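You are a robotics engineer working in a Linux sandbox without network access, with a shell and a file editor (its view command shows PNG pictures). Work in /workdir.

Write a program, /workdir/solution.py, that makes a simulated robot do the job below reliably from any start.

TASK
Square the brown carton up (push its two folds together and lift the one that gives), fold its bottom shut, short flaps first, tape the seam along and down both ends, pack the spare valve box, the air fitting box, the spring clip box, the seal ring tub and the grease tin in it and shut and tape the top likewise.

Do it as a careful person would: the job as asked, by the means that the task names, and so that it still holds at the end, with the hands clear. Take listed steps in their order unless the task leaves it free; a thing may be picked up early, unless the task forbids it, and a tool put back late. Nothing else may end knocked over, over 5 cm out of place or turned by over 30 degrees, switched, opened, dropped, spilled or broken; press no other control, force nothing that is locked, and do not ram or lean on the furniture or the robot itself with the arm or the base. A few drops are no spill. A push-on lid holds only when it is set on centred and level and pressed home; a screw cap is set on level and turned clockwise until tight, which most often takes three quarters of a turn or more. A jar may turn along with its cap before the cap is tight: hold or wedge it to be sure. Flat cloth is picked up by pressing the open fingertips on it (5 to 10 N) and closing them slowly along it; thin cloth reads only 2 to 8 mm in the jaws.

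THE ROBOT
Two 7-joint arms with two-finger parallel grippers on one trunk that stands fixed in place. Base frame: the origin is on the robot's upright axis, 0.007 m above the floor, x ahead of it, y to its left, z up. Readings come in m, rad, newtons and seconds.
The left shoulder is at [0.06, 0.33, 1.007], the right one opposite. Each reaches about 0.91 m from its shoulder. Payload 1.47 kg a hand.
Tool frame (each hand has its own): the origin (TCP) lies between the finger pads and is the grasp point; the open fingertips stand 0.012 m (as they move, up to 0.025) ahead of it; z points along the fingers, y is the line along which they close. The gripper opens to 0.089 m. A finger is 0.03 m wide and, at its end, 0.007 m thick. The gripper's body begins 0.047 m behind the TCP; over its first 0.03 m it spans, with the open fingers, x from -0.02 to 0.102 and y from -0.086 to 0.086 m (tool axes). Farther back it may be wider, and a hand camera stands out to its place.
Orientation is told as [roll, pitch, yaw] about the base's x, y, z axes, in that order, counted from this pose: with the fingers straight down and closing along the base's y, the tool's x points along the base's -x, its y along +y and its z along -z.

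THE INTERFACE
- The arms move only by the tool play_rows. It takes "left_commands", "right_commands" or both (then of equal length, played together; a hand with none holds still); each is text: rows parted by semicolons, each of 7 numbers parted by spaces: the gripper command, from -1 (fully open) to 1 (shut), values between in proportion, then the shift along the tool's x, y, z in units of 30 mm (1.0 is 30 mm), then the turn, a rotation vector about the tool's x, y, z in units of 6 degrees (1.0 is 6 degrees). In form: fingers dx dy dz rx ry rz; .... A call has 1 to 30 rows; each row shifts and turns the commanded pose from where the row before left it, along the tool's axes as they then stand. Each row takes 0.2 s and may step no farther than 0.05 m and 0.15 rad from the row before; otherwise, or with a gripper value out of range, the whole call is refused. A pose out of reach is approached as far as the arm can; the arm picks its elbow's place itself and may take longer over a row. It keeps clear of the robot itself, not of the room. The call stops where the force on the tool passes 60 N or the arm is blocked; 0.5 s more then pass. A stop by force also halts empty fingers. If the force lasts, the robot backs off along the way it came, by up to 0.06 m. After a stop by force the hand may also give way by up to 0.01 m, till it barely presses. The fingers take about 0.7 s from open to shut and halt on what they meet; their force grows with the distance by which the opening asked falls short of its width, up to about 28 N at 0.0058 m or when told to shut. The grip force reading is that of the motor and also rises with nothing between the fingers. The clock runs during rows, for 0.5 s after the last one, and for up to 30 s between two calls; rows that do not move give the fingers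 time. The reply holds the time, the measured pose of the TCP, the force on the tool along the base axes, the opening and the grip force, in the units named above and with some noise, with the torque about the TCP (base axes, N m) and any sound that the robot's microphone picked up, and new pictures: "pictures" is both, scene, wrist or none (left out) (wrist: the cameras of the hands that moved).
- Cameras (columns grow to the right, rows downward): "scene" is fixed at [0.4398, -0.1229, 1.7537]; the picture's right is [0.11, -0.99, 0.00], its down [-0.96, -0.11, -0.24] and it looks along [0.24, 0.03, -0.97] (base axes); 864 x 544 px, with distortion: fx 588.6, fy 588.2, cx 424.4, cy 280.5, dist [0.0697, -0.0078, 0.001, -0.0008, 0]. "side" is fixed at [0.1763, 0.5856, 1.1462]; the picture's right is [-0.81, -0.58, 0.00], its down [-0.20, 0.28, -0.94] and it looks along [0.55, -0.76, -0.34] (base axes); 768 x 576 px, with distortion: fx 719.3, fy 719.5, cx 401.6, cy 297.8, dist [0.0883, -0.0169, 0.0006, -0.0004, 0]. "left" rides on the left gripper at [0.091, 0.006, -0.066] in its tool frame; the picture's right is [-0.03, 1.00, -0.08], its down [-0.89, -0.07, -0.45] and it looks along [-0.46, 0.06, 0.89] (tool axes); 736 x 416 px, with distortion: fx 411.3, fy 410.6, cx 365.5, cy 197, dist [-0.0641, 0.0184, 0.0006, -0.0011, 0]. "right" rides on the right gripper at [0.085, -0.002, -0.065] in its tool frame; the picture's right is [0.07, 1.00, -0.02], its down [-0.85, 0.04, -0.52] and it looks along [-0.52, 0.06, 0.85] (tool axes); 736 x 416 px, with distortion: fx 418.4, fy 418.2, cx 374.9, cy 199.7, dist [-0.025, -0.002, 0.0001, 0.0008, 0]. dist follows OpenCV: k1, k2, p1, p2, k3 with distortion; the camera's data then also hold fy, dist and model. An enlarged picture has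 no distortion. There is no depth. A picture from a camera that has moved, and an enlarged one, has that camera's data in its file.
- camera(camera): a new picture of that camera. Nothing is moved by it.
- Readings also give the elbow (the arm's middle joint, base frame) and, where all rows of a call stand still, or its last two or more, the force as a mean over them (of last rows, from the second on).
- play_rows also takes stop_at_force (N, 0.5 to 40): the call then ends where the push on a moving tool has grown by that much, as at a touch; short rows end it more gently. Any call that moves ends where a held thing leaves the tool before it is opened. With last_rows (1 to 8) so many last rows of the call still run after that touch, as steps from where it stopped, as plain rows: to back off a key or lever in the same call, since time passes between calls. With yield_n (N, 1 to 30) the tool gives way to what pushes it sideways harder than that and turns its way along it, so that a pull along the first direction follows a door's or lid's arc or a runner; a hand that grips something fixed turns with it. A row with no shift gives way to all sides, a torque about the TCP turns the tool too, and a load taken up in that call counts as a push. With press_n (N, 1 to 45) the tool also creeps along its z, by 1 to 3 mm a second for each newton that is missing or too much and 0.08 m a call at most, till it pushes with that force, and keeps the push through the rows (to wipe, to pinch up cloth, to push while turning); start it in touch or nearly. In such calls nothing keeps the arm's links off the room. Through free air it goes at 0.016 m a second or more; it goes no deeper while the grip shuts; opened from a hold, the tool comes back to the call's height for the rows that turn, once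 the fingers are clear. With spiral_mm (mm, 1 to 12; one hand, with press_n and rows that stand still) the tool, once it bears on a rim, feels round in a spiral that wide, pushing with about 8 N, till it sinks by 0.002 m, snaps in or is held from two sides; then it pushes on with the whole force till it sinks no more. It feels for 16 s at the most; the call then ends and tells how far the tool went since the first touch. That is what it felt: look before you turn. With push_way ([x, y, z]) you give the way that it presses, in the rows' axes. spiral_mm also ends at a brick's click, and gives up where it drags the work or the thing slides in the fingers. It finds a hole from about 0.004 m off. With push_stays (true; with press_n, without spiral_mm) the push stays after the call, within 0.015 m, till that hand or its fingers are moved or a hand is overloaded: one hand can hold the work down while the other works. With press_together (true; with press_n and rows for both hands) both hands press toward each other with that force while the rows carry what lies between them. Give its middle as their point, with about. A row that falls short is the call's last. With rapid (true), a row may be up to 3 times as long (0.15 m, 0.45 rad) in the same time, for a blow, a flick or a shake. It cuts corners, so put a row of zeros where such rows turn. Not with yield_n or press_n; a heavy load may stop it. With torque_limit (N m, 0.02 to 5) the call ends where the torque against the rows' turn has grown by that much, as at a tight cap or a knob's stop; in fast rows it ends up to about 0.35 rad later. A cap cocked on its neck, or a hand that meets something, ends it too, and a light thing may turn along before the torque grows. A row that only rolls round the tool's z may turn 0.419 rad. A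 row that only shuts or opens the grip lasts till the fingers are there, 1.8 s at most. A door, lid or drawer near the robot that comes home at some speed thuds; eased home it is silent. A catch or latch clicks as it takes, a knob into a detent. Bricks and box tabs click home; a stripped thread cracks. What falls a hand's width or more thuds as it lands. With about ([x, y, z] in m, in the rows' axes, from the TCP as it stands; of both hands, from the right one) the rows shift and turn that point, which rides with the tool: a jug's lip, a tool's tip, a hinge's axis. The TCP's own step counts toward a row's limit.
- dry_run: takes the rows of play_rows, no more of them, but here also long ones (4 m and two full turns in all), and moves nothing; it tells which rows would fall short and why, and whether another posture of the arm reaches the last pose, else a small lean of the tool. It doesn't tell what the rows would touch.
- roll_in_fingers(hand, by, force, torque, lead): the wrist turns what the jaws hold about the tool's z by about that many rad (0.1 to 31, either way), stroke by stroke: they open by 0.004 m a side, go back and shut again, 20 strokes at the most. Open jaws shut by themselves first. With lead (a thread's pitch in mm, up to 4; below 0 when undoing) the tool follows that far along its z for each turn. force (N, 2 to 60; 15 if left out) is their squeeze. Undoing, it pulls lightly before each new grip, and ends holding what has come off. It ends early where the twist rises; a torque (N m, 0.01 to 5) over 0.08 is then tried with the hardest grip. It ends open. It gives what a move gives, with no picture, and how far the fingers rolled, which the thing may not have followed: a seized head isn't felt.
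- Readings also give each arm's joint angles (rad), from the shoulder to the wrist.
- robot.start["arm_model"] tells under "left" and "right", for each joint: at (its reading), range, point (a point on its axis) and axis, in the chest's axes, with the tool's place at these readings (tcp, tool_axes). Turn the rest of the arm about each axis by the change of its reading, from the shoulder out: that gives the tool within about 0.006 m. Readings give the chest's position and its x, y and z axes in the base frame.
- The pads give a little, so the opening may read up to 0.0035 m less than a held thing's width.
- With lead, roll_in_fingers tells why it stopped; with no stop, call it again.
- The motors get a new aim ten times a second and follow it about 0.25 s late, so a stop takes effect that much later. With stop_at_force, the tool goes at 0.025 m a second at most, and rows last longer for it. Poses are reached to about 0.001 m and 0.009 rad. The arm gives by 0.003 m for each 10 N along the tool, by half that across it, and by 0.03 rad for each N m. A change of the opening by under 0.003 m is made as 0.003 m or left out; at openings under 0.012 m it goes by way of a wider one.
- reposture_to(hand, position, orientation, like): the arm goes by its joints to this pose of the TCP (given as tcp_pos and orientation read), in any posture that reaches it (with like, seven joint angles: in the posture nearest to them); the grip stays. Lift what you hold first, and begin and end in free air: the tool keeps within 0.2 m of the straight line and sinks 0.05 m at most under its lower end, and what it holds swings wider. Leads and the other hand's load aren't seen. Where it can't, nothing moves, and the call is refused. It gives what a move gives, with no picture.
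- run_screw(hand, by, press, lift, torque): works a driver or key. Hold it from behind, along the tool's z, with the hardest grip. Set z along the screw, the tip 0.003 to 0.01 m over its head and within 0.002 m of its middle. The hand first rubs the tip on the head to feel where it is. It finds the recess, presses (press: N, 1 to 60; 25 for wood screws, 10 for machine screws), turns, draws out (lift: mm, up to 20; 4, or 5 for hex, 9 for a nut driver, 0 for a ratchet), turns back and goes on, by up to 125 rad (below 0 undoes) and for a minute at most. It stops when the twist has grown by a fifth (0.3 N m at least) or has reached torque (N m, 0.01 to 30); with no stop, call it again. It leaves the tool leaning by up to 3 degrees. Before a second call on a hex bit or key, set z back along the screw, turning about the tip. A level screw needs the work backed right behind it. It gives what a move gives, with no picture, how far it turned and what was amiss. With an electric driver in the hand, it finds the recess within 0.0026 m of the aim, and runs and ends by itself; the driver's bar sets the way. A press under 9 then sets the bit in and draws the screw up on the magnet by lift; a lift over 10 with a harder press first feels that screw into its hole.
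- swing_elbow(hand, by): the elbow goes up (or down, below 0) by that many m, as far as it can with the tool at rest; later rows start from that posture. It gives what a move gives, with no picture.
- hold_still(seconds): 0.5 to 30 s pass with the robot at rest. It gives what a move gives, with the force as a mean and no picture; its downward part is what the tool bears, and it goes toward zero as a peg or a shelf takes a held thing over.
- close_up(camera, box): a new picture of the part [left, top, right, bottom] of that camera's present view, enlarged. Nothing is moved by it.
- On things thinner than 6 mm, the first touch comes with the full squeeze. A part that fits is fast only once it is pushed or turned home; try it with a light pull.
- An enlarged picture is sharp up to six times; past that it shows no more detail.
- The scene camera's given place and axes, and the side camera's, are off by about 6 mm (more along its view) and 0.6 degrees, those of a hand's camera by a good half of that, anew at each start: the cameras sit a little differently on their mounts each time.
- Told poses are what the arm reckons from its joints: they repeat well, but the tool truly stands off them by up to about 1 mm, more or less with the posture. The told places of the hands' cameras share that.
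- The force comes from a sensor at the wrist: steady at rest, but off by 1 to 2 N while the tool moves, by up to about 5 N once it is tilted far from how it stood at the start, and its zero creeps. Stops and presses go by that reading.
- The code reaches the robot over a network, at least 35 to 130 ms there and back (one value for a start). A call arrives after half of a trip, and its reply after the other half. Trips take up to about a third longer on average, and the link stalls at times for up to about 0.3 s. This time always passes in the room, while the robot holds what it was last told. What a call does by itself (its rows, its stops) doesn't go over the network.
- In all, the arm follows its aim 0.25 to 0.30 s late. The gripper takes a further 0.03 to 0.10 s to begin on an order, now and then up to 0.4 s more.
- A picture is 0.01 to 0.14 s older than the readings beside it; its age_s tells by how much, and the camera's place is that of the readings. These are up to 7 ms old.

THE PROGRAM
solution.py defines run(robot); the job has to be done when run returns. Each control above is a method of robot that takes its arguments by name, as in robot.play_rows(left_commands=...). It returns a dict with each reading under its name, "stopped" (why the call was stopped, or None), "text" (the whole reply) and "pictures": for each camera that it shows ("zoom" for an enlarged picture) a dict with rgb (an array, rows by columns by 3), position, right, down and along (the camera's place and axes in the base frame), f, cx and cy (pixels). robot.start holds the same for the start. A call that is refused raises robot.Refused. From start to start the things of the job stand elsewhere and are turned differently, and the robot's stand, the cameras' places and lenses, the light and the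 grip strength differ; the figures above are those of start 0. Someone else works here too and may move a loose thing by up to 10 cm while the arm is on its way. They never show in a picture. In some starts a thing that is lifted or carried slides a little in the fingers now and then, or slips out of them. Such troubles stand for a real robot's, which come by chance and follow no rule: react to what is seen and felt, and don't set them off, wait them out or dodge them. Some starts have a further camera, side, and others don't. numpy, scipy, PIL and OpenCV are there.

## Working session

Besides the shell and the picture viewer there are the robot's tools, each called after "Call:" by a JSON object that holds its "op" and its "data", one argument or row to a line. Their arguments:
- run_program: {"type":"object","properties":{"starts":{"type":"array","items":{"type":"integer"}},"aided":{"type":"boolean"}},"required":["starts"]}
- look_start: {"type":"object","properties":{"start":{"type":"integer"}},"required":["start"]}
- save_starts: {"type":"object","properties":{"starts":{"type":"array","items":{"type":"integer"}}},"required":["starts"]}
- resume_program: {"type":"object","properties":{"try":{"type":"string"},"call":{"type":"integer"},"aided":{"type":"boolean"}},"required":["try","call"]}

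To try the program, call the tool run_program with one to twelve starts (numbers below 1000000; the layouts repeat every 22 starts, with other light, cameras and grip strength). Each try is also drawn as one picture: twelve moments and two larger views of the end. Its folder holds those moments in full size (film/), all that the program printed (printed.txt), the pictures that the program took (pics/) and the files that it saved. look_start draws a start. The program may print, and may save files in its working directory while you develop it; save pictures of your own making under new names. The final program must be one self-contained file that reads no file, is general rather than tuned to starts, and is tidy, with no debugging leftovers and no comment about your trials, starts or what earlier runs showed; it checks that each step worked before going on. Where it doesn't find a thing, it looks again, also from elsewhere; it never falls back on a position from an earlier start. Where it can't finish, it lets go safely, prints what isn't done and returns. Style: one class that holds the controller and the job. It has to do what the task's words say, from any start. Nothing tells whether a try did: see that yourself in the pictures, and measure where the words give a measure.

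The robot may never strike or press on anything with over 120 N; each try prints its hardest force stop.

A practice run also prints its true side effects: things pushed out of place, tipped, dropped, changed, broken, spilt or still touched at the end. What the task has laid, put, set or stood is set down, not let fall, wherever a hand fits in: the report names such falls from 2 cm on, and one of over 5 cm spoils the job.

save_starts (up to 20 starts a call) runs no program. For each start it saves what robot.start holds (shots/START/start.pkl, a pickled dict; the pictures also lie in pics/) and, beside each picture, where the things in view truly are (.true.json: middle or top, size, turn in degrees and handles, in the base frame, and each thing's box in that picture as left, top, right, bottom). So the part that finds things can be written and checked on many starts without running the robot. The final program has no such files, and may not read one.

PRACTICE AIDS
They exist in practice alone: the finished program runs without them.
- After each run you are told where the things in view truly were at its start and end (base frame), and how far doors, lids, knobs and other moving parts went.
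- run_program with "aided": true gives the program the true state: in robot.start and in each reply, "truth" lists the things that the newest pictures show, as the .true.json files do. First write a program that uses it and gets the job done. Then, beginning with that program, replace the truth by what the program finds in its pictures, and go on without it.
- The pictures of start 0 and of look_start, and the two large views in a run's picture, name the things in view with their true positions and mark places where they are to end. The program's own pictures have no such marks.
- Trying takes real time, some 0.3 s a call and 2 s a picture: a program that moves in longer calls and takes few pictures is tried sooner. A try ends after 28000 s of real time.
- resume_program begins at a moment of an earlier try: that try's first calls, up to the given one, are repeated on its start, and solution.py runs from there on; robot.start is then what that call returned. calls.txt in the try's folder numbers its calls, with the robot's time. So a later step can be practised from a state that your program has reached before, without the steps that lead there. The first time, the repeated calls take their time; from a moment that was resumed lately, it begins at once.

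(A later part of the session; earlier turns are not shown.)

```bash
cd /workdir && cat src/a_head.py src/b_ctl.py
```

```text
"""Squares up a carton, shuts and tapes its bottom, packs five items, and shuts and tapes its top.

Lengths are in metres and angles in degrees. A pose is a pair: position and rotation matrix. A heading is a
level direction, counted from the base's x axis.
"""
import itertools

import cv2
import numpy as np
from scipy.optimize import least_squares
from scipy.spatial import KDTree
from scipy.spatial.transform import Rotation

X, Y, Z = np.eye(3)
DOWN = np.diag([-1.0, 1.0, -1.0])
RING = np.array([(np.cos(angle), np.sin(angle), 0) for angle in np.arange(48) * np.pi / 24])
HANDS = ("left", "right")

# The robot.
OPEN = 0.0888
STIFFNESS = 1150.0  # N/m at the tool
TIP = np.array([0, 0, 0.024])  # the end of the shut fingers, in the tool frame
LENS = np.array([0.088, 0, -0.066])
PITCHES = (10, 25, 40)  # at which the left hand can take an item from the table
POSTURE_PIN = [0.19, 0.87, 1.08, 1.91, -1.95, 1.31, 0.54]
POSTURE_TAPE = [-0.73, 0.6, 0.9, 1.3, 0.46, 1.1, 1.87]
POSTURE_ROLL = [-1.3, 0.6, 0.5, 2.5, 2.3, 1.3, 2.6]
POSTURE_TIP = {"left": [0.45, 0.46, -0.33, 2.03, 2.11, 1.19, -2.25],
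               "right": [0.16, 0.8, -0.72, 1.69, 1.83, 1.86, -2.08]}

# The carton: half its inside length and width, its board and flaps, and the height of its walls' middle
# over the table in each of the three ways in which it rests.
HALF_LENGTH, HALF_WIDTH, BOARD, FLAP = 0.12, 0.085, 0.0036, 0.086
HALF_HEIGHT = 0.0505  # from the walls' middle to the hinge of a long flap
SHORT_DROP = 0.004  # how much lower the short flaps are hinged
ON_SIDE, ON_FLAPS, ON_BOTTOM = 0.0886, 0.1365, 0.0525
ACROSS, ASKEW = 90, 150  # headings of its length: for work from both ends, and for folding, packing and taping

# The tape gun's frame: the origin is the roller's middle, x points from the handle toward the roller, and z is
# up while the gun lies on its side.
GUN_HALF_WIDTH = 0.029
GUN_GRIP, GUN_PITCH = np.array([-0.190, 0.033, 0.002]), 38
GUN_MIDDLE, GUN_END = np.array([-0.1415, 0.0505, 0]), np.array([-0.272, 0.033, 0])
GUN_HUB, HUB_RADIUS, ROLL_RADIUS = np.array([-0.105, 0.0595, 0.029]), 0.0352, 0.053
GUN_HANDLE, HANDLE_SIZE = np.array([-0.229, 0.033, 0]), (0.132, 0.02, 0.028)
GUN_PARTS = (-0.105, 0.06, 0.11, 0.11), (-0.15, 0.033, 0.3, 0.022), (-0.08, 0.012, 0.19, 0.05)  # x, y, length, width
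ROLLER = 0.0115
GUN_GIVE = 0.0014  # m/N by which the wrist gives to a push on the roller square to the handle

# Colours: a range of hues and the least saturation, in a picture that is balanced to show the table white.
BROWN, RED = ((15, 45), 0.22), ((-45, 15), 0.18)
YELLOW, GREEN, BLUE = ((37, 85), 0.15), ((100, 195), 0.11), ((200, 250), 0.25)
GUN_REDS = [((-45, hue), 0.18) for hue in (11, 16, 21)]  # where its red ends and its tape's brown begins is in doubt

# The items in the order of packing. size: usual length, width and height. slot: where it is set down, along and
# across the carton. turn, pitch: how the hand stands there. lead: how far ahead of its middle it is gripped.
# sweep: how far along and at what pitch the fingers then push it over to the wall, where they do not fit when open.
ITEMS = {
    "spare valve box": dict(size=(0.095, 0.046, 0.038), round=False, colour=BLUE,
                            slot=(0.059, -0.002), turn=0, pitch=4, lead=0.018, sweep=(0.059, -2)),
    "spring clip box": dict(size=(0.080, 0.044, 0.030), round=False, colour=GREEN,
                            slot=(-0.047, -0.002), turn=0, pitch=18, lead=-0.018, sweep=(-0.049, 22)),
    "seal ring tub": dict(size=(0.050, 0.050, 0.040), round=True, colour=None,
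                          slot=(0.011, 0.007), turn=47, pitch=19, lead=0, sweep=None),
    "air fitting box": dict(size=(0.075, 0.050, 0.034), round=False, colour=YELLOW,
                            slot=(-0.064, 0.032), turn=34, pitch=30, lead=-0.012, sweep=None),
    "grease tin": dict(size=(0.052, 0.052, 0.032), round=True, colour=RED,
                       slot=(0.074, 0.015), turn=-33, pitch=-14, lead=0, sweep=None),
}


def unit(vector):
    return np.asarray(vector, float) / np.linalg.norm(vector)


def sin(angle):
    return np.sin(np.radians(angle))


def cos(angle):
    return np.cos(np.radians(angle))


def wrap(angle):
    return (angle + 180) % 360 - 180


def level(heading):
    return np.array([cos(heading), sin(heading), 0])


def heading_of(vector):
    return np.degrees(np.arctan2(vector[1], vector[0]))


def turn(axis, angle):
    return Rotation.from_rotvec(unit(axis) * np.radians(angle)).as_matrix()


def tool(heading, pitch=0, roll=0):
    """Fingers down and the camera toward heading; pitch swings the fingers that way, roll to the left of it."""
    return turn(Z, heading) @ turn(X, roll) @ turn(Y, -pitch) @ np.diag([1.0, -1.0, -1.0])


def placed(point, rotation, spot=TIP):
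    """The pose that brings a spot of the tool to a point."""
    return point - rotation @ spot, rotation


def shifted(pose, by):
    return pose[0] + by, pose[1]


def resting(hand):
    """The pose in which an arm is up and out of the way, and its camera overlooks its side of the table."""
    return np.array([0.52, 0.24 if hand == "left" else -0.47, 1.27]), tool(0, 37)


def grip_on_gun(x=0, y=0, z=0, sag=0):
    """The hand's pose in the gun's frame, after the gun has slid, and has sagged about the fingertips."""
    return placed(GUN_GRIP + [x, y, z] + tool(0, GUN_PITCH) @ TIP, tool(0, GUN_PITCH + sag))


def viewing(point, heading, slant, distance):
    """The pose in which a hand's camera looks at a point from a distance; slant counts from straight down."""
    return placed(point + distance * (cos(slant) * Z - sin(slant) * level(heading)), tool(heading, slant + 31), LENS)


def touching(point, normal, rotation):
    """The pose in which the shut fingers just touch a surface at a point."""
    way = -rotation.T @ normal
    corner = np.append(np.clip(4 * way[:2], -1, 1) * [0.010, 0.002], TIP[2] - 0.005)
    return placed(point, rotation, corner + 0.005 * way)


def distance_to(thing, points):
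    """How far points are from an upright box or cylinder."""
    local = (np.atleast_2d(points) - thing["foot"]) @ turn(Z, thing["heading"])
    half = np.array(thing["size"][:2]) / 2
    if thing["round"]:
        aside = np.linalg.norm(local[:, :2], axis=1) - half[0]
    else:
        beyond = np.abs(local[:, :2]) - half
        aside = np.linalg.norm(np.maximum(beyond, 0), axis=1) + np.minimum(beyond.max(axis=1), 0)
    return np.maximum(aside, local[:, 2] - thing["size"][2])


def block(foot, heading, size, is_round=False):
    """An upright box or cylinder: the middle of its foot, the heading of its length, and its length, width and height."""
    return dict(foot=np.array(foot), heading=heading, size=np.array(size), round=is_round)


def outline_of(thing):
    """Points round the foot of an upright box or cylinder."""
    points = RING if thing["round"] else RING / np.abs(RING).max(axis=1, keepdims=True)
    return thing["foot"] + (points * thing["size"] / 2) @ turn(Z, thing["heading"]).T


def hand_points(pose, opening):
    """The outermost points of a hand: fingers, knuckles, body, camera and wrist."""
    spots = []
    for side in (1, -1):
        for x in (-0.0155, 0, 0.0155):
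            spots += [(x, side * (opening / 2 + 0.0065), 0.022), (x, side * (opening / 2 + 0.0125), 0.008),
                      (x, side * opening / 2, 0.022)]
        spots += [(0, side * (0.054 + 0.38 * opening), -0.055), (-0.056, side * 0.017, -0.082),
                  (0.11, side * 0.021, -0.07), (0, side * 0.05, -0.16), (side * 0.05, 0, -0.16)]
    return pose[0] + np.array(spots) @ pose[1].T


def project(picture, points):
    """The pixels at which a picture shows points."""
    axes = np.array([picture["right"], picture["down"], picture["along"]])
    local = (points - np.asarray(picture["position"])) @ axes.T
    x, y = local[..., 0] / local[..., 2], local[..., 1] / local[..., 2]
    k1, k2, p1, p2, k3 = picture.get("dist", np.zeros(5))
    r2 = x * x + y * y
    gain = 1 + r2 * (k1 + r2 * (k2 + r2 * k3))
    u = x * gain + 2 * p1 * x * y + p2 * (r2 + 2 * x * x)
    v = y * gain + p1 * (r2 + 2 * y * y) + 2 * p2 * x * y
    return np.stack([picture["f"] * u + picture["cx"], picture.get("fy", picture["f"]) * v + picture["cy"]], -1)


def rays(picture, pixels):
    """The directions in which a picture's pixels look."""
    lens = np.array([[picture["f"], 0, picture["cx"]], [0, picture.get("fy", picture["f"]), picture["cy"]], [0, 0, 1]])
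    pixels = np.asarray(pixels, float).reshape(-1, 1, 2)
    flat = cv2.undistortPoints(pixels, lens, np.asarray(picture.get("dist", np.zeros(5)), float)).reshape(-1, 2)
    return flat @ np.array([picture["right"], picture["down"]]) + picture["along"]


def on_level(picture, pixels, height):
    """The points at a height that a picture shows at pixels."""
    ways = rays(picture, pixels)
    return picture["position"] + ways * (height - picture["position"][2]) / ways[:, 2:]


def remounted(picture, error):
    """A picture with its camera shifted and turned (in rad) along its own axes."""
    axes = np.array([picture["right"], picture["down"], picture["along"]])
    right, down, along = Rotation.from_rotvec(error[3:]).as_matrix() @ axes
    return dict(picture, position=picture["position"] + error[:3] @ axes, right=right, down=down, along=along)


def mount_error(pictures):
    """The shift and turn of a camera with which its rays to the features that its pictures share come to meet."""
    sift, pairs = cv2.SIFT_create(contrastThreshold=0.015), {}
    features = [sift.detectAndCompute(cv2.cvtColor(picture["rgb"], cv2.COLOR_RGB2GRAY), None) for picture in pictures]
    for a, b in itertools.combinations(range(len(pictures)), 2):
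        pixels = [(features[a][0][best.queryIdx].pt, features[b][0][best.trainIdx].pt)
                  for best, second in cv2.BFMatcher().knnMatch(features[a][1], features[b][1], 2)
                  if best.distance < 0.75 * second.distance]
        if pixels:
            pairs[a, b] = np.array(pixels) - 0.25  # SIFT tells its places a quarter of a pixel too far on
    spread = np.repeat([0.0035, 0.006], 3)

    def misses(error, slack):
        views, terms = [remounted(picture, error) for picture in pictures], [0.3 * error / spread]
        for (a, b), pixels in pairs.items():
            base = unit(views[a]["position"] - views[b]["position"])
            ways = np.array([rays(views[a], pixels[:, 0]), rays(views[b], pixels[:, 1])])
            normals = np.cross(ways, base)
            gaps = views[a]["f"] * np.sum(normals[0] * ways[1], axis=1) / np.linalg.norm(normals, axis=(0, 2))
            terms.append(gaps / np.hypot(slack, gaps))
        return np.concatenate(terms)

    error = np.zeros(6)
    for slack in (6, 2, 0.7):
        error = least_squares(misses, error, args=(slack,), x_scale=spread).x
    return error


def sample(picture, pixels):
    """The colours at a grid of pixels, with the table's colour as white."""
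    return cv2.remap(picture["balanced"], pixels.astype(np.float32), None, cv2.INTER_LINEAR,
                     borderMode=cv2.BORDER_REPLICATE)


def in_view(picture, pixels, margin=3):
    return np.all((pixels > margin) & (pixels < np.array(picture["rgb"].shape[1::-1]) - 1 - margin), axis=-1)


def coloured(colours, hues, saturation):
    """Which of a grid of colours lie in a range of hues and are saturated enough."""
    hue, strength, value = cv2.split(cv2.cvtColor(colours, cv2.COLOR_RGB2HSV))
    return ((hue - hues[0]) % 360 < hues[1] - hues[0]) & (strength > saturation) & (strength * value > 0.05)


def patches(picture, hues, saturation):
    """The outlines of the patches of a colour, the largest first."""
    mask = cv2.morphologyEx(coloured(picture["balanced"], hues, saturation).astype(np.uint8), cv2.MORPH_CLOSE, None)
    cv2.drawContours(mask, cv2.findContours(mask, cv2.RETR_EXTERNAL, cv2.CHAIN_APPROX_NONE)[0], -1, 1, cv2.FILLED)
    mask = cv2.morphologyEx(mask, cv2.MORPH_OPEN, cv2.getStructuringElement(cv2.MORPH_ELLIPSE, (9, 9)))
    outlines = cv2.findContours(mask, cv2.RETR_EXTERNAL, cv2.CHAIN_APPROX_NONE)[0]
    return [sharpened(picture, outline[:, 0].astype(float), np.ptp)
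            for outline in sorted(outlines, key=cv2.contourArea, reverse=True) if in_view(picture, outline).sum() > 45]


def sharpened(picture, outline, measure):
    """An outline, moved to where a measure of colour drops most steeply, and without the picture's border."""
    normals = (np.roll(outline, 3, axis=0) - np.roll(outline, -3, axis=0))[:, ::-1] * [1, -1]
    normals /= np.linalg.norm(normals, axis=1, keepdims=True) + 1e-9
    lines = outline[:, None] + np.arange(-3, 2.1, 0.2)[:, None] * normals[:, None]
    inner, outer = (measure(sample(picture, lines + by * normals[:, None]), axis=2) for by in (-1, 1))
    return lines[np.arange(len(outline)), np.argmax(inner - outer, axis=1)][in_view(picture, outline)]


def corners_of(thing):
    """Points that span an upright box or cylinder."""
    foot = outline_of(thing) if thing["round"] else outline_of(thing)[6::12]
    return np.vstack([foot, foot + thing["size"][2] * Z])


def spread_of(picture, outline, height):
    """The middle, the length and width, and the heading of the rectangle round an outline at a height."""
    middle, sides, heading = cv2.minAreaRect(on_level(picture, outline, height)[:, :2].astype(np.float32))
    return middle, sorted(sides, reverse=True), heading + 90 * (sides[0] < sides[1])


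def silhouette(picture, corners):
    """The polygon as which a picture, once rid of its distortion, shows a convex body."""
    pixels = project({**picture, "dist": np.zeros(5)}, corners)
    return pixels[cv2.convexHull(pixels.astype(np.float32), returnPoints=False)[:, 0]]


def fit_shape(sights, shape, guesses, spread):
    """Fits a convex body to outlines, each given with its picture.

    shape turns numbers into the body's corners; they are sought about each of the guesses, give or take spread.
    Returns the best numbers, and the share of the body's silhouette that the first outline bears out.
    """
    sights = [(picture, project({**picture, "dist": np.zeros(5)}, picture["position"] + rays(picture, outline)))
              for picture, outline in sights if len(outline)]

    def misses(numbers, guess, slack):
        terms = [0.5 * (numbers - guess) / spread]
        for picture, outline in sights:
            polygon = silhouette(picture, shape(*numbers))
            normals = (np.roll(polygon, -1, axis=0) - polygon)[:, ::-1] * [1, -1]
            normals /= np.linalg.norm(normals, axis=1, keepdims=True)
            gaps = np.max(outline @ normals.T - np.sum(polygon * normals, axis=1), axis=1)
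            terms.append(gaps / np.hypot(slack, gaps))
        return np.concatenate(terms)

    def fit(guess):
        numbers = np.array(guess, float)
        for slack in (25, 6, 1.5):
            numbers = least_squares(misses, numbers, args=(guess, slack), x_scale=spread, max_nfev=25).x
        return numbers

    def share(numbers, picture, outline):
        polygon = silhouette(picture, shape(*numbers))
        rim = np.vstack([np.linspace(a, b, int(np.linalg.norm(b - a)) + 1)
                         for a, b in zip(polygon, np.roll(polygon, 1, axis=0))])
        gaps = KDTree(outline).query(rim)[0]
        return np.mean(np.exp(-(gaps / (2.5 + len(rim) / 500)) ** 2))

    if not sights:
        return guesses[0], 0
    best = max(map(fit, guesses), key=lambda numbers: sum(share(numbers, *sight) for sight in sights))
    return best, share(best, *sights[0])


class CartonPacker:
    """The controller and the job. A step that cannot be done raises RuntimeError."""

    def __init__(self, robot):
        self.robot = robot
        self.now = robot.start
        self.arms = {hand: self.read_arm(hand) for hand in HANDS}
        self.aim = {hand: self.pose(hand) for hand in HANDS}
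        self.opening = {hand: self.now[hand + "_opening"] for hand in HANDS}
        self.holding = {hand: False for hand in HANDS}
        self.sounds = []
        self.whites = {}  # the table's colour in each camera
        self.mounts = {hand: np.zeros(6) for hand in HANDS}  # the shift and turn by which each camera is off
        self.table = 0.76  # its height: a guess for the first look, then felt
        self.edges = []  # its front and left edge, each as an inward normal and a distance
        self.spot = np.array([0.63, -0.15, self.table])  # where on it the carton is worked on
        self.brink = None  # where by its front edge a fallen tape gun is brought
        self.foot, self.heading, self.middle = None, ACROSS, ON_SIDE  # how the carton rests
        self.seam_held = False  # whether the left hand keeps the flaps down
        self.items = {}  # those that are on the table
        self.packed = []
        self.gun = None  # the tape gun's pose on the table
        self.gun_home = None
        self.gun_in_hand = grip_on_gun()
        self.gun_as_gripped = None  # the slip that the camera tells while there is none
        self.gun_weight = None  # the force that the wrist reads while the gun touches nothing

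    # ------------------------------------------------------------------------------------------------ kinematics

    def read_arm(self, hand):
        start = self.robot.start
        model = start["arm_model"][hand]
        axes, origin = np.array(start["chest axes"]), np.array(start["chest position"])
        return dict(at=np.array(model["at"]), range=np.array(model["range"]).T,
                    points=np.array(model["point"]) @ axes + origin,
                    axes=np.array([unit(axis) for axis in np.array(model["axis"]) @ axes]),
                    tcp=np.array(model["tcp"]) @ axes + origin,
                    rotation=Rotation.from_matrix((np.array(model["tool_axes"]) @ axes).T).as_matrix())

    def forward(self, hand, joints):
        """The tool's pose at these joint angles, and the Jacobian."""
        arm = self.arms[hand]
        turns = Rotation.from_rotvec(arm["axes"] * (joints - arm["at"])[:, None]).as_matrix()
        rotation, shift = np.eye(3), np.zeros(3)
        points, axes = np.empty((7, 3)), np.empty((7, 3))
        for i in range(7):
            points[i], axes[i] = rotation @ arm["points"][i] + shift, rotation @ arm["axes"][i]
            rotation = rotation @ turns[i]
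            shift = points[i] - rotation @ arm["points"][i]
        tcp = rotation @ arm["tcp"] + shift
        return (tcp, rotation @ arm["rotation"]), np.vstack([np.cross(axes, tcp - points).T, 0.3 * axes.T])

    def inverse(self, hand, pose, like=None):
        """Joint angles for a pose, near a posture; by default the one with the elbow up."""
        if like is None:
            side = 1 if hand == "left" else -1
            bearing = self.bearing(hand, pose[0])
            roll = wrap(heading_of(pose[1][:, 0]) - bearing)
            like = [-side * np.radians(bearing), 0.4, 0, 1.5, 0, 1.0, side * np.radians(roll)]
        joints = np.array(like, float)
        low, high = self.arms[hand]["range"]
        for _ in range(200):
            (tcp, rotation), jacobian = self.forward(hand, joints)
            error = np.append(pose[0] - tcp, 0.3 * Rotation.from_matrix(pose[1] @ rotation.T).as_rotvec())
            size = np.linalg.norm(error)
            if size < 3e-4:
                return joints
            step = jacobian.T @ np.linalg.solve(jacobian @ jacobian.T + (1e-5 + 0.02 * size) * np.eye(6), error)
            joints = np.clip(joints + step * min(1, 0.4 / np.abs(step).max()), low + 0.02, high - 0.02)
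        raise RuntimeError(f"the {hand} arm does not reach {np.round(pose[0], 3)}")

    def bearing(self, hand, point):
        return heading_of(point - self.arms[hand]["points"][0])

    def overreach(self, hand, pose):
        """By how much the wrist is too far from the shoulder in a pose."""
        along = pose[1][:, 2]
        wrist = pose[0] - 0.247 * along - self.arms[hand]["points"][0]
        return max(np.linalg.norm(wrist - 0.076 * unit(wrist - along * (wrist @ along))) - 0.632, 0)

    def within_reach(self, hand, pose):
        return self.overreach(hand, pose) == 0

    # ---------------------------------------------------------------------------------------------------- motion

    def call(self, control, **arguments):
        """Uses one of the robot's controls, takes in its reply, and checks that nothing held is lost."""
        reply = getattr(self.robot, control)(**arguments)
        if "left_tcp_pos" in reply:
            self.now = reply
        if reply.get("stopped") or "out of reach" in reply["text"]:
            self.aim = {hand: self.pose(hand) for hand in HANDS}
        for line in reply["text"].splitlines():
            if line.startswith("heard:"):
                self.sounds += [sound.strip() for sound in line[6:].split(",")]
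        for hand in HANDS:
            if self.holding[hand] and not self.has_hold(hand):
                self.holding[hand] = False
                self.aim[hand] = self.pose(hand)
                raise RuntimeError(f"what the {hand} hand held has slipped out")
        return reply

    def pose(self, hand):
        rotation = Rotation.from_euler("xyz", self.now[hand + "_orientation"]).as_matrix() @ DOWN
        return np.array(self.now[hand + "_tcp_pos"]), rotation

    def force(self, hand):
        return np.array(self.now[hand + "_wrist_force"])

    def has_hold(self, hand):
        return self.now[hand + "_opening"] > 0.004 and self.now[hand + "_finger_force"] > 1.5

    def move(self, speed=0.2, spin=40, **ways):
        """Takes the hands named (left=, right=) through a pose or a list of poses, in step.

        With stop_at_force, it returns whether a touch ended the move.
        """
        options = {key: ways.pop(key) for key in list(ways) if key not in HANDS}
        ways = {hand: [way] if isinstance(way, tuple) else way for hand, way in ways.items()}
        steps, last = [], {hand: self.aim[hand] for hand in ways}
        for poses in zip(*ways.values()):
            goal = dict(zip(ways, poses))
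            shifts = {hand: goal[hand][0] - last[hand][0] for hand in ways}
            turns = {hand: Rotation.from_matrix(last[hand][1].T @ goal[hand][1]).as_rotvec() for hand in ways}
            seconds = max(max(np.linalg.norm(shifts[hand]) / speed, np.degrees(np.linalg.norm(turns[hand])) / spin)
                          for hand in ways)
            for part in np.linspace(0, 1, int(seconds / 0.2) + 2)[1:]:
                steps.append({hand: (last[hand][0] + part * shifts[hand],
                                     last[hand][1] @ Rotation.from_rotvec(part * turns[hand]).as_matrix())
                              for hand in ways})
            last = goal
        for first in range(0, len(steps), 30):
            chunk = steps[first:first + 30]
            commands = {hand + "_commands": ";".join(self.row(hand, step[hand]) for step in chunk) for hand in ways}
            reply = self.call("play_rows", **commands, **options)
            if "out of reach" in reply["text"]:
                raise RuntimeError("a pose was out of reach")
            if not reply["stopped"]:
                continue
            if "left the tool" not in reply["stopped"]:
                if "stop_at_force" in options:
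                    return True
                raise RuntimeError("a move was stopped: " + reply["stopped"])
            done = np.argmin([sum(np.linalg.norm(step[hand][0] - self.aim[hand][0])
                                  + 0.1 * np.linalg.norm(step[hand][1] - self.aim[hand][1]) for hand in ways)
                              for step in chunk])
            rest = {hand: [step[hand] for step in steps[first + done:]] for hand in ways}
            return self.move(speed, spin, **rest, **options)
        return False

    def row(self, hand, pose):
        """The row that takes a hand on from its aim to a pose, which becomes its aim."""
        position, rotation = self.aim[hand]
        self.aim[hand] = pose
        numbers = [np.clip(1 - 2 * self.opening[hand] / OPEN, -1, 1), *(rotation.T @ (pose[0] - position) / 0.03),
                   *(Rotation.from_matrix(rotation.T @ pose[1]).as_rotvec(degrees=True) / 6)]
        return " ".join(f"{number:.5f}" for number in numbers)

    def move_pairs(self, pairs, **options):
        return self.move(left=[pair[0] for pair in pairs], right=[pair[1] for pair in pairs], **options)

    def shift(self, hand, *steps, **options):
        """Moves a hand by one vector after another."""
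        return self.move(**{hand: [shifted(self.aim[hand], by) for by in np.cumsum(steps, axis=0)]}, **options)

    def fingers(self, hand, opening):
        self.opening[hand] = opening
        self.move(**{hand: self.aim[hand]})

    def travel(self, hand, pose, like=None):
        """Takes an arm through free air to a pose, in a chosen posture."""
        if all(np.allclose(new, old, atol=0.01) for new, old in zip(pose, self.aim[hand])):
            return
        goal = self.inverse(hand, pose, like)
        for parts in (1, 3, 8):
            start = np.array(self.now[hand + "_joint angles"])
            try:
                for part in range(1, parts + 1):
                    joints = start + (goal - start) * part / parts
                    self.reposture(hand, pose if part == parts else self.forward(hand, joints)[0], joints)
                return
            except self.robot.Refused:
                continue
        raise RuntimeError(f"the {hand} arm found no way to {np.round(pose[0], 3)}")

    def reposture(self, hand, pose, joints):
        for _ in range(3):
            reply = self.call("reposture_to", hand=hand, position=pose[0].tolist(), like=joints.tolist(),
                              orientation=Rotation.from_matrix(pose[1] @ DOWN).as_euler("xyz").tolist())
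            self.aim[hand] = self.pose(hand)
            if not reply["stopped"]:
                return
            if "left the tool" not in reply["stopped"]:
                break
        raise RuntimeError("a move was stopped: " + reply["stopped"])

    def rest(self, hand):
        self.travel(hand, resting(hand))

    def hooking(self, hand, top, to_edge, way, *obstacles):
        """The pose from which to drag a thing by a vector: behind its edge or, if that is too far off, on its top."""
        poses = []
        for behind, twist, pitch in itertools.product((True, False), (0, 25, 50, 75), (20, 35, 45, 52, 58)):
            heading = self.bearing(hand, top) + twist
            offset = to_edge + 0.009 + 0.016 * abs(sin(heading - heading_of(way)))
            pose = touching(top - (offset * unit(way) + 0.007 * Z if behind else 0.01 * Z), Z, tool(heading, pitch))
            points = np.vstack([hand_points(shifted(pose, part * way), 0.02) for part in (0, 0.5, 1)])
            if all(distance_to(thing, points).min() > 0.01 for thing in obstacles):
                poses.append(pose)
        if not poses:
            raise RuntimeError("a thing lies where the fingers cannot get at it")
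        return min(poses, key=lambda pose: self.overreach(hand, pose))

    def drag(self, hand, pose, way, opening=0.02, press=20):
        """Lowers the fingers to a pose and slides a thing by a vector; if they land on it, they press on it."""
        self.fingers(hand, opening)
        self.travel(hand, shifted(pose, 0.09 * Z))
        self.move(**{hand: shifted(pose, 0.06 * Z)}, speed=0.05)
        if self.move(**{hand: pose}, stop_at_force=3):
            if self.pose(hand)[0][2] - pose[0][2] > 0.028:
                raise RuntimeError("something is in the fingers' way")
            self.shift(hand, -press / STIFFNESS * Z, speed=0.04)
        self.shift(hand, way + 0.009 * unit(way), speed=0.07)
        self.shift(hand, 0.1 * Z)
```

```bash
cd /workdir && cat src/c_see.py
```

```text
    # --------------------------------------------------------------------------------- finding things in pictures

    def find_edges(self, pictures):
        """Finds the table's front and left edge: straight lines at its height, across which all pictures show a step."""
        def steps(heading, distances, stretch):
            points = distances[:, None, None] * level(heading) + stretch[:, None] * level(heading + 90) + self.table * Z
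            total, count = 0, 1
            for picture in pictures:
                pixels = [project(picture, points + by * level(heading)) for by in (0.004, -0.004)]
                inner, outer = (np.log(sample(picture, side) + 0.02) for side in pixels)
                plain = (in_view(picture, pixels[1]) & (np.ptp([inner, outer], axis=3).max(axis=0) < 0.3))[..., None]
                total, count = total + plain * np.clip(inner - outer, -0.3, 0.3), count + plain
            return np.percentile(np.linalg.norm(cv2.blur(total / count, (7, 3)), axis=2), 35, axis=1)

        twists, distances = np.arange(-12, 12.1, 1), np.arange(0.42, 0.6, 0.002)
        scores = np.array([steps(twist, distances, np.arange(-0.06, 0.3, 0.004) - 0.5 * sin(twist)) for twist in twists])
        row, column = np.unravel_index(scores.argmax(), scores.shape)
        twist, front = twists[row], distances[column]
        self.dbg0 = scores
        distances = level(twist - 90) @ [0.6, 0.22, 0] - np.arange(0, 0.4, 0.002)
        scores = steps(twist - 90, distances, front + np.arange(0.02, 0.36, 0.004))
        self.dbg = scores
        self.edges = [(level(twist), front), (level(twist - 90), distances[np.argmax(scores > 0.4 * scores.max())] - 0.004)]

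    def find_item(self, picture, name):
        """An item as a picture shows it on the table, or None."""
        kind, found = ITEMS[name], []
        length, width, height = kind["size"]
        for outline in patches(picture, *kind["colour"]) if kind["colour"] else self.white_lids(picture, height):
            (x, y), sides, heading = spread_of(picture, outline, self.table + height / 2)
            if not (0.7 * length < sides[0] < 2.2 * length and self.inside_table(np.array([x, y, 0])) > -0.01):
                continue
            for size in [kind["size"]] + [(length, height, width)] * (not kind["round"]):
                def item(x, y, heading, scale):
                    return dict(foot=np.array([x, y, self.table]), heading=heading, round=kind["round"],
                                size=np.multiply(size, (scale, scale, 1 if kind["round"] else scale)))

                def shape(*numbers):
                    corners = corners_of(item(*numbers))
                    return corners if kind["colour"] else corners[len(corners) // 2:]

                guesses = [(x, y, heading + twist, 1) for twist in ([0] if kind["round"] else (0, 45, 90, 135))]
                numbers, share = fit_shape([(picture, outline)], shape, guesses, (0.03, 0.03, 60, 0.04))
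                if share > (0.7 if kind["colour"] else 0.5) and abs(numbers[3] - 1) < 0.18:
                    found.append(dict(item(*numbers), share=share - 0.2 * (size[1] < size[2])))
        return max(found, key=lambda item: item["share"], default=None)

    def white_lids(self, picture, height):
        """The outline of the disc at a height that looks most like a white lid with lettering, if there is one."""
        grid = np.moveaxis(np.mgrid[0.44:1:0.002, -0.5:0.55:0.002, 0:1][..., 0], 0, -1) + (self.table + height) * Z
        pixels = project(picture, grid)
        colours = sample(picture, pixels)
        brightness = np.log(colours.min(axis=2) + 0.02)
        white = in_view(picture, pixels) & ~coloured(colours, (0, 360), 0.3) & ~coloured(colours, (-25, 70), 0.16)
        allowed = (cv2.blur(white * 1.0, (17, 17)) > 0.9) & (cv2.blur(brightness, (17, 17)) > -0.5)

        def around(radius):
            shifts = [np.column_stack([np.eye(2), way[1::-1] * radius / 0.002]) for way in RING[::2]]
            return np.array([cv2.warpAffine(brightness, shift, brightness.shape[::-1]) for shift in shifts])

        radii, rim = np.arange(0.023, 0.028, 0.001), around(0.021)
        steps = np.array([np.clip(around(r - 0.002) - around(r + 0.002), -0.1, 0.1).mean(axis=0) for r in radii])
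        lettering = np.clip(np.median(rim, axis=0) - cv2.blur(brightness, (13, 13)), -0.15, 0.15)
        scores = (steps + 0.25 * lettering - 0.2 * rim.std(axis=0)) * (allowed & (self.inside_table(grid) > 0))
        size, row, column = np.unravel_index(scores.argmax(), scores.shape)
        self.dbg = scores.max()
        if scores.max() < 0.082:
            return []
        return [sharpened(picture, project(picture, grid[row, column] + radii[size] * RING), np.min)]

    def fit_carton(self, pictures, shape, guesses, spread):
        """Fits a shape of the carton to what is brown in the pictures; it is sought about the largest patch too."""
        sights = [(picture, patches(picture, *BROWN)) for picture in pictures]
        if not sights[0][1]:
            return None
        numbers, share = fit_shape([(picture, np.vstack(outlines)[::2]) for picture, outlines in sights if outlines],
                                   shape, guesses(sights[0][1][0].mean(axis=0)), spread)
        self.dbg = share, shape(*numbers)
        if share < 0.5:
            return None
        self.foot, self.heading = np.array([*numbers[:2], self.table]), numbers[2]
        return numbers[3]

    def find_sleeve(self, *pictures):
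        """Finds the carton while it lies on a long wall; returns the angle by which it is open, or None."""
        def shape(x, y, heading, angle):
            angle = min(angle, 130)
            rise = 2 * HALF_WIDTH * np.array([-cos(angle), 0, sin(angle)]) + BOARD * Z
            foot = np.array([(along * (HALF_LENGTH + BOARD * sin(angle) - 0.001), across * ON_FLAPS, BOARD)
                             for along in (1, -1) for across in (1, -1)])
            return [x, y, self.table] + np.vstack([foot, foot + rise]) @ turn(Z, heading).T

        def guesses(pixel):
            return [(*(on_level(pictures[0], pixel, self.table + 2 * HALF_WIDTH * sin(angle))[0]
                       + HALF_WIDTH * cos(angle) * level(heading))[:2], heading, angle)
                    for heading in (65, 90, 115) for angle in (2, 35, 85)]

        return self.fit_carton(pictures, shape, guesses, (0.05, 0.05, 30, 30))

    def find_carton(self, picture, shut):
        """Finds the carton while it stands; returns by how much it is out of square, or None."""
        height = self.middle + (HALF_HEIGHT + BOARD / 2 if shut else ON_FLAPS - 0.002)

        def shape(x, y, heading, shear, splay):
            foot = np.array([along * (HALF_LENGTH + BOARD) * X + across * (HALF_WIDTH + BOARD) * level(90 + shear)
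                             for along in (1, -1) for across in (1, -1)])
            return [x, y, self.table] + np.vstack([foot, foot * (1 + splay) + height * Z]) @ turn(Z, heading).T

        def guesses(pixel):
            x, y, _ = on_level(picture, pixel, self.table + height)[0]
            return [(*self.foot[:2], self.heading, 0, 0)] + [(x, y, self.heading + twist, 0, 0) for twist in (-40, 0, 40)]

        return self.fit_carton([picture], shape, guesses, (0.05, 0.05, 30, 0.5 if shut else 10, 0.02))

    def find_gun_parts(self, picture, height):
        """The fits of the tape gun's red hub, and those of its red handle, to what a picture shows; the best first."""
        middle, hubs, handles = self.table + height, [], []

        def hub(x, y):
            return [x, y, middle + GUN_HUB[2]] + HUB_RADIUS * RING

        def handle(x, y, heading):
            return corners_of(block([x, y, middle - HANDLE_SIZE[2] / 2], heading, HANDLE_SIZE))

        for outline in (outline for red in GUN_REDS for outline in patches(picture, *red)):
            place, (length, width), heading = spread_of(picture, outline, middle + 0.02)
            if place[1] < -0.9:  # beside the table
                continue
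            if 0.04 < length < 0.16 and width < 0.6 * length:
                handles.append(fit_shape([(picture, outline)], handle, [(*place, heading)], (0.05, 0.05, 30)))
            if 0.05 < length < 0.09:
                guesses = [place + by * level(heading + 90)[:2] for by in (0, 0.02, -0.02)]
                hubs.append(fit_shape([(picture, outline)], hub, guesses, (0.05, 0.05)))
        self.dbg = hubs, handles
        return [sorted(fits, key=lambda fit: -fit[1]) for fits in (hubs, handles)]

    def find_gun(self, picture):
        """The pose of the tape gun if it lies on the table, on either side, or None."""
        middle = self.table + GUN_HALF_WIDTH
        for (centre, share), ((x, y, heading), _) in itertools.product(*self.find_gun_parts(picture, GUN_HALF_WIDTH)):
            # While the gun lies hub down, its side plate hides most of the hub.
            for twist, (flip, least_share) in itertools.product((0, 180), ((0, 0.4), (180, 0.22))):
                axes = turn(Z, heading + twist) @ turn(X, flip)
                origin = np.append(centre - (axes @ GUN_HUB)[:2], middle)
                misfit = np.abs(([x, y, middle] - origin) @ axes - GUN_HANDLE)
                if share > least_share and misfit[0] < 0.07 and misfit[1] < 0.015:
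                    return origin, axes
        return None

    def find_standing_gun(self, picture):
        """Roughly the pose of the tape gun if it stands on edge, by its handle and the tape ahead of that, or None."""
        for ((x, y, heading), _), twist in itertools.product(self.find_gun_parts(picture, 0.045)[1], (0, 180)):
            axes = turn(Z, heading + twist) @ turn(X, 90)
            origin = [x, y, self.table + 0.045] - axes @ GUN_HANDLE
            roll = origin + (GUN_HUB * [1.2, 1, 0] + 0.02 * RING) @ axes.T
            brown = coloured(sample(picture, project(picture, roll[None])), *BROWN)
            if brown.mean() > 0.6 and distance_to(self.standing_carton(), roll).min() > 0:
                return origin, axes
        return None

    def find_gun_in_hand(self, picture):
        """How far the gun seems to have slid and sagged in the fingers, by its hub, or None."""
        position, rotation = self.pose("right")

        def hub(*slip):
            place, axes = grip_on_gun(*slip)
            return position + (GUN_HUB + HUB_RADIUS * RING - place) @ axes @ rotation.T

        fits = [fit_shape([(picture, outline)], hub, [(0, 0, 0, 4)], (0.005, 0.002, 0.0003, 5))
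                for red in GUN_REDS for outline in patches(picture, *red)[:2]]
        fits = [fit for fit in fits if np.all(np.abs(fit[0]) < (0.014, 0.005, 0.008, 16))]
        slip, share = max(fits, key=lambda fit: fit[1], default=(None, 0))
        return slip if share > 0.2 else None

    def shows_tape(self, picture, places):
        """Whether a picture shows a band unlike the card to both sides at all these places, each along and down."""
        top, fine = self.middle + HALF_HEIGHT + BOARD / 2, np.arange(-0.004, 0.005, 0.001)
        contrasts = []
        for along, down in places:
            points = np.array([[self.at(along, across + by, top - down) for by in fine] for across in (-0.036, -0.012, 0.012, 0.036)])
            bands = np.log(sample(picture, project(picture, points)).mean(axis=1) + 0.02)
            contrasts.append(np.linalg.norm([-0.5, 0.5, 0.5, -0.5] @ bands))
        self.dbg = contrasts
        return min(contrasts) > 0.065

    # --------------------------------------------------------------------------------------------------- looking

    def picture(self, camera, open_hand=True):
        """A picture with its camera's place corrected, and with a copy that is balanced to show the table white."""
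        if camera in HANDS and open_hand and self.opening[camera] < OPEN:
            self.fingers(camera, OPEN)
        picture = self.call("camera", camera=camera)["pictures"][camera]
        if camera not in self.whites:
            pixels = project(picture, np.array([(x, y, self.table) for x in np.arange(0.55, 0.85, 0.01)
                                                for y in np.arange(-0.65, 0.3, 0.01)]))
            columns, rows = pixels[in_view(picture, pixels)].astype(int).T
            colours = picture["rgb"][rows, columns]
            paleness = colours.min(axis=1)
            self.whites[camera] = np.median(colours[paleness >= 0.85 * np.percentile(paleness, 85)], axis=0)
        balanced = cv2.GaussianBlur((picture["rgb"] / self.whites[camera]).astype(np.float32), (0, 0), 0.8)
        return remounted(dict(picture, balanced=balanced), self.mounts.get(camera, np.zeros(6)))

    def pictures_from(self, hand, *poses):
        """Pictures from one pose after another, for as long as they are asked for; the scene camera's comes last."""
        for pose in poses:
            self.travel(hand, pose)
            yield self.picture(hand)
        self.rest(hand)
        yield self.picture("scene")

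    def calibrate(self, hand):
        """Finds how far a hand's camera is off its given place, by views from several sides, which it returns."""
        point = np.array([0.64, 0.12 if hand == "left" else -0.42, self.table])
        views = ((45, 25, 0.5), (60, 0, 0.42), (0, -20, 0.36), (0, 0, 0.3), (0, 28, 0.34), (-60, 0, 0.42), (-45, 25, 0.5))
        poses = [viewing(point, *view) for view in views] + [resting(hand)]
        pictures = list(itertools.islice(self.pictures_from(hand, *poses), len(poses)))
        self.mounts[hand] = mount_error(pictures)
        return [remounted(picture, self.mounts[hand]) for picture in pictures]

    def look_for_items(self):
        """Finds the items that are not yet packed."""
        missing = [name for name in ITEMS if name not in self.packed]
        views = ((0.78, 0.1, 0, 18), (0.58, 0.12, 0, 0), (0.7, 0.02, -50, 10), (0.68, 0.25, 50, 0))
        poses = [viewing(np.array([x, y, self.table]), heading, slant, 0.5) for x, y, heading, slant in views]
        for picture in self.pictures_from("left", resting("left"), *poses):
            found = {name: item for name in missing if (item := self.find_item(picture, name))}
            self.items.update(found)
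            missing = [name for name in missing if name not in found]
            if not missing:
                return
        raise RuntimeError("not found: " + ", ".join(missing))

    def look_closely(self, hand, name, pose):
        """Measures an item from just short of a pose, and stays there; returns False if it has been moved."""
        near, before = shifted(pose, 0.03 * Z - 0.075 * pose[1][:, 2]), self.items[name]["foot"]
        self.travel(hand, near)
        item = self.find_item(self.picture(hand), name)
        if item and np.linalg.norm(item["foot"] - before) < 0.015:
            self.items[name] = item
            return True
        self.rest(hand)
        self.look_for_items()
        if np.linalg.norm(self.items[name]["foot"] - before) > 0.005:
            return False
        self.travel(hand, near)
        return True

    def overlook_carton(self):
        """Pictures of the work spot from above, the first from straight above."""
        yield from self.pictures_from("right", (self.spot + [-0.05, -0.04, 0.52], tool(0, 33)),
                                      viewing(self.spot + 0.1 * Z, 50, 20, 0.5), resting("right"))
        raise RuntimeError("the carton was not found as it should be")

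    def look_at_sleeve(self):
        """Finds the lying carton and returns how far it is open, which shows best from the left."""
        self.rest("left")
        for picture in self.overlook_carton():
            angle = self.find_sleeve(picture, self.picture("left"))
            if angle is not None:
                return angle

    def look_at_carton(self, shut):
        self.rest("left")
        for picture in self.overlook_carton():
            if self.find_carton(picture, shut) is not None:
                return picture

    def look_at_seam(self):
        """Finds the shut carton past the left hand, which holds it."""
        top = self.at(-0.02, 0, self.middle + HALF_HEIGHT)
        pictures = self.pictures_from("right", viewing(top, 55, 28, 0.4), viewing(top, 35, 32, 0.44))
        if all(self.find_carton(picture, shut=True) is None for picture in pictures):
            raise RuntimeError("the carton was not found shut")

    def look_for_gun(self):
        views, pictures = ((0.8, -0.58, 0, 20), (0.68, -0.65, -40, 5), (0.75, -0.3, 35, 22)), []
        poses = [viewing(np.array([x, y, self.table]), heading, slant, 0.5) for x, y, heading, slant in views]
        for picture in self.pictures_from("right", resting("right"), *poses):
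            pictures.append(picture)
            self.gun = self.find_gun(picture)
            if self.gun:
                return
        self.gun = next(filter(None, map(self.find_standing_gun, pictures)), None)
        if not self.gun:
            raise RuntimeError("the tape gun was not found")

    def look_closely_at_gun(self):
        """Measures the gun from above its handle; returns whether it is still where it was."""
        self.travel("right", shifted(self.holding_gun(self.gun), 0.1 * Z))
        before, self.gun = self.gun, self.find_gun(self.picture("right"))
        return self.gun and np.linalg.norm(self.gun[0] - before[0]) < 0.025

    def tape_is_laid(self):
        """Whether tape is seen all along the seam and down both ends."""
        if not self.shows_tape(self.look_at_carton(shut=True), [(along, 0) for along in np.linspace(-0.11, 0.11, 12)]):
            return False
        for hand, end, across, heading in (("left", 1, 0.11, -65), ("right", -1, -0.15, 62)):
            self.travel(hand, placed(self.at(0.265 * end + 0.015, across, self.middle + 0.25), tool(heading, 68), LENS))
            picture = self.picture(hand)
            self.rest(hand)
            if not self.shows_tape(picture, [(end * (HALF_LENGTH + BOARD), down) for down in (0.016, 0.032, 0.052)]):
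                return False
        return True
```

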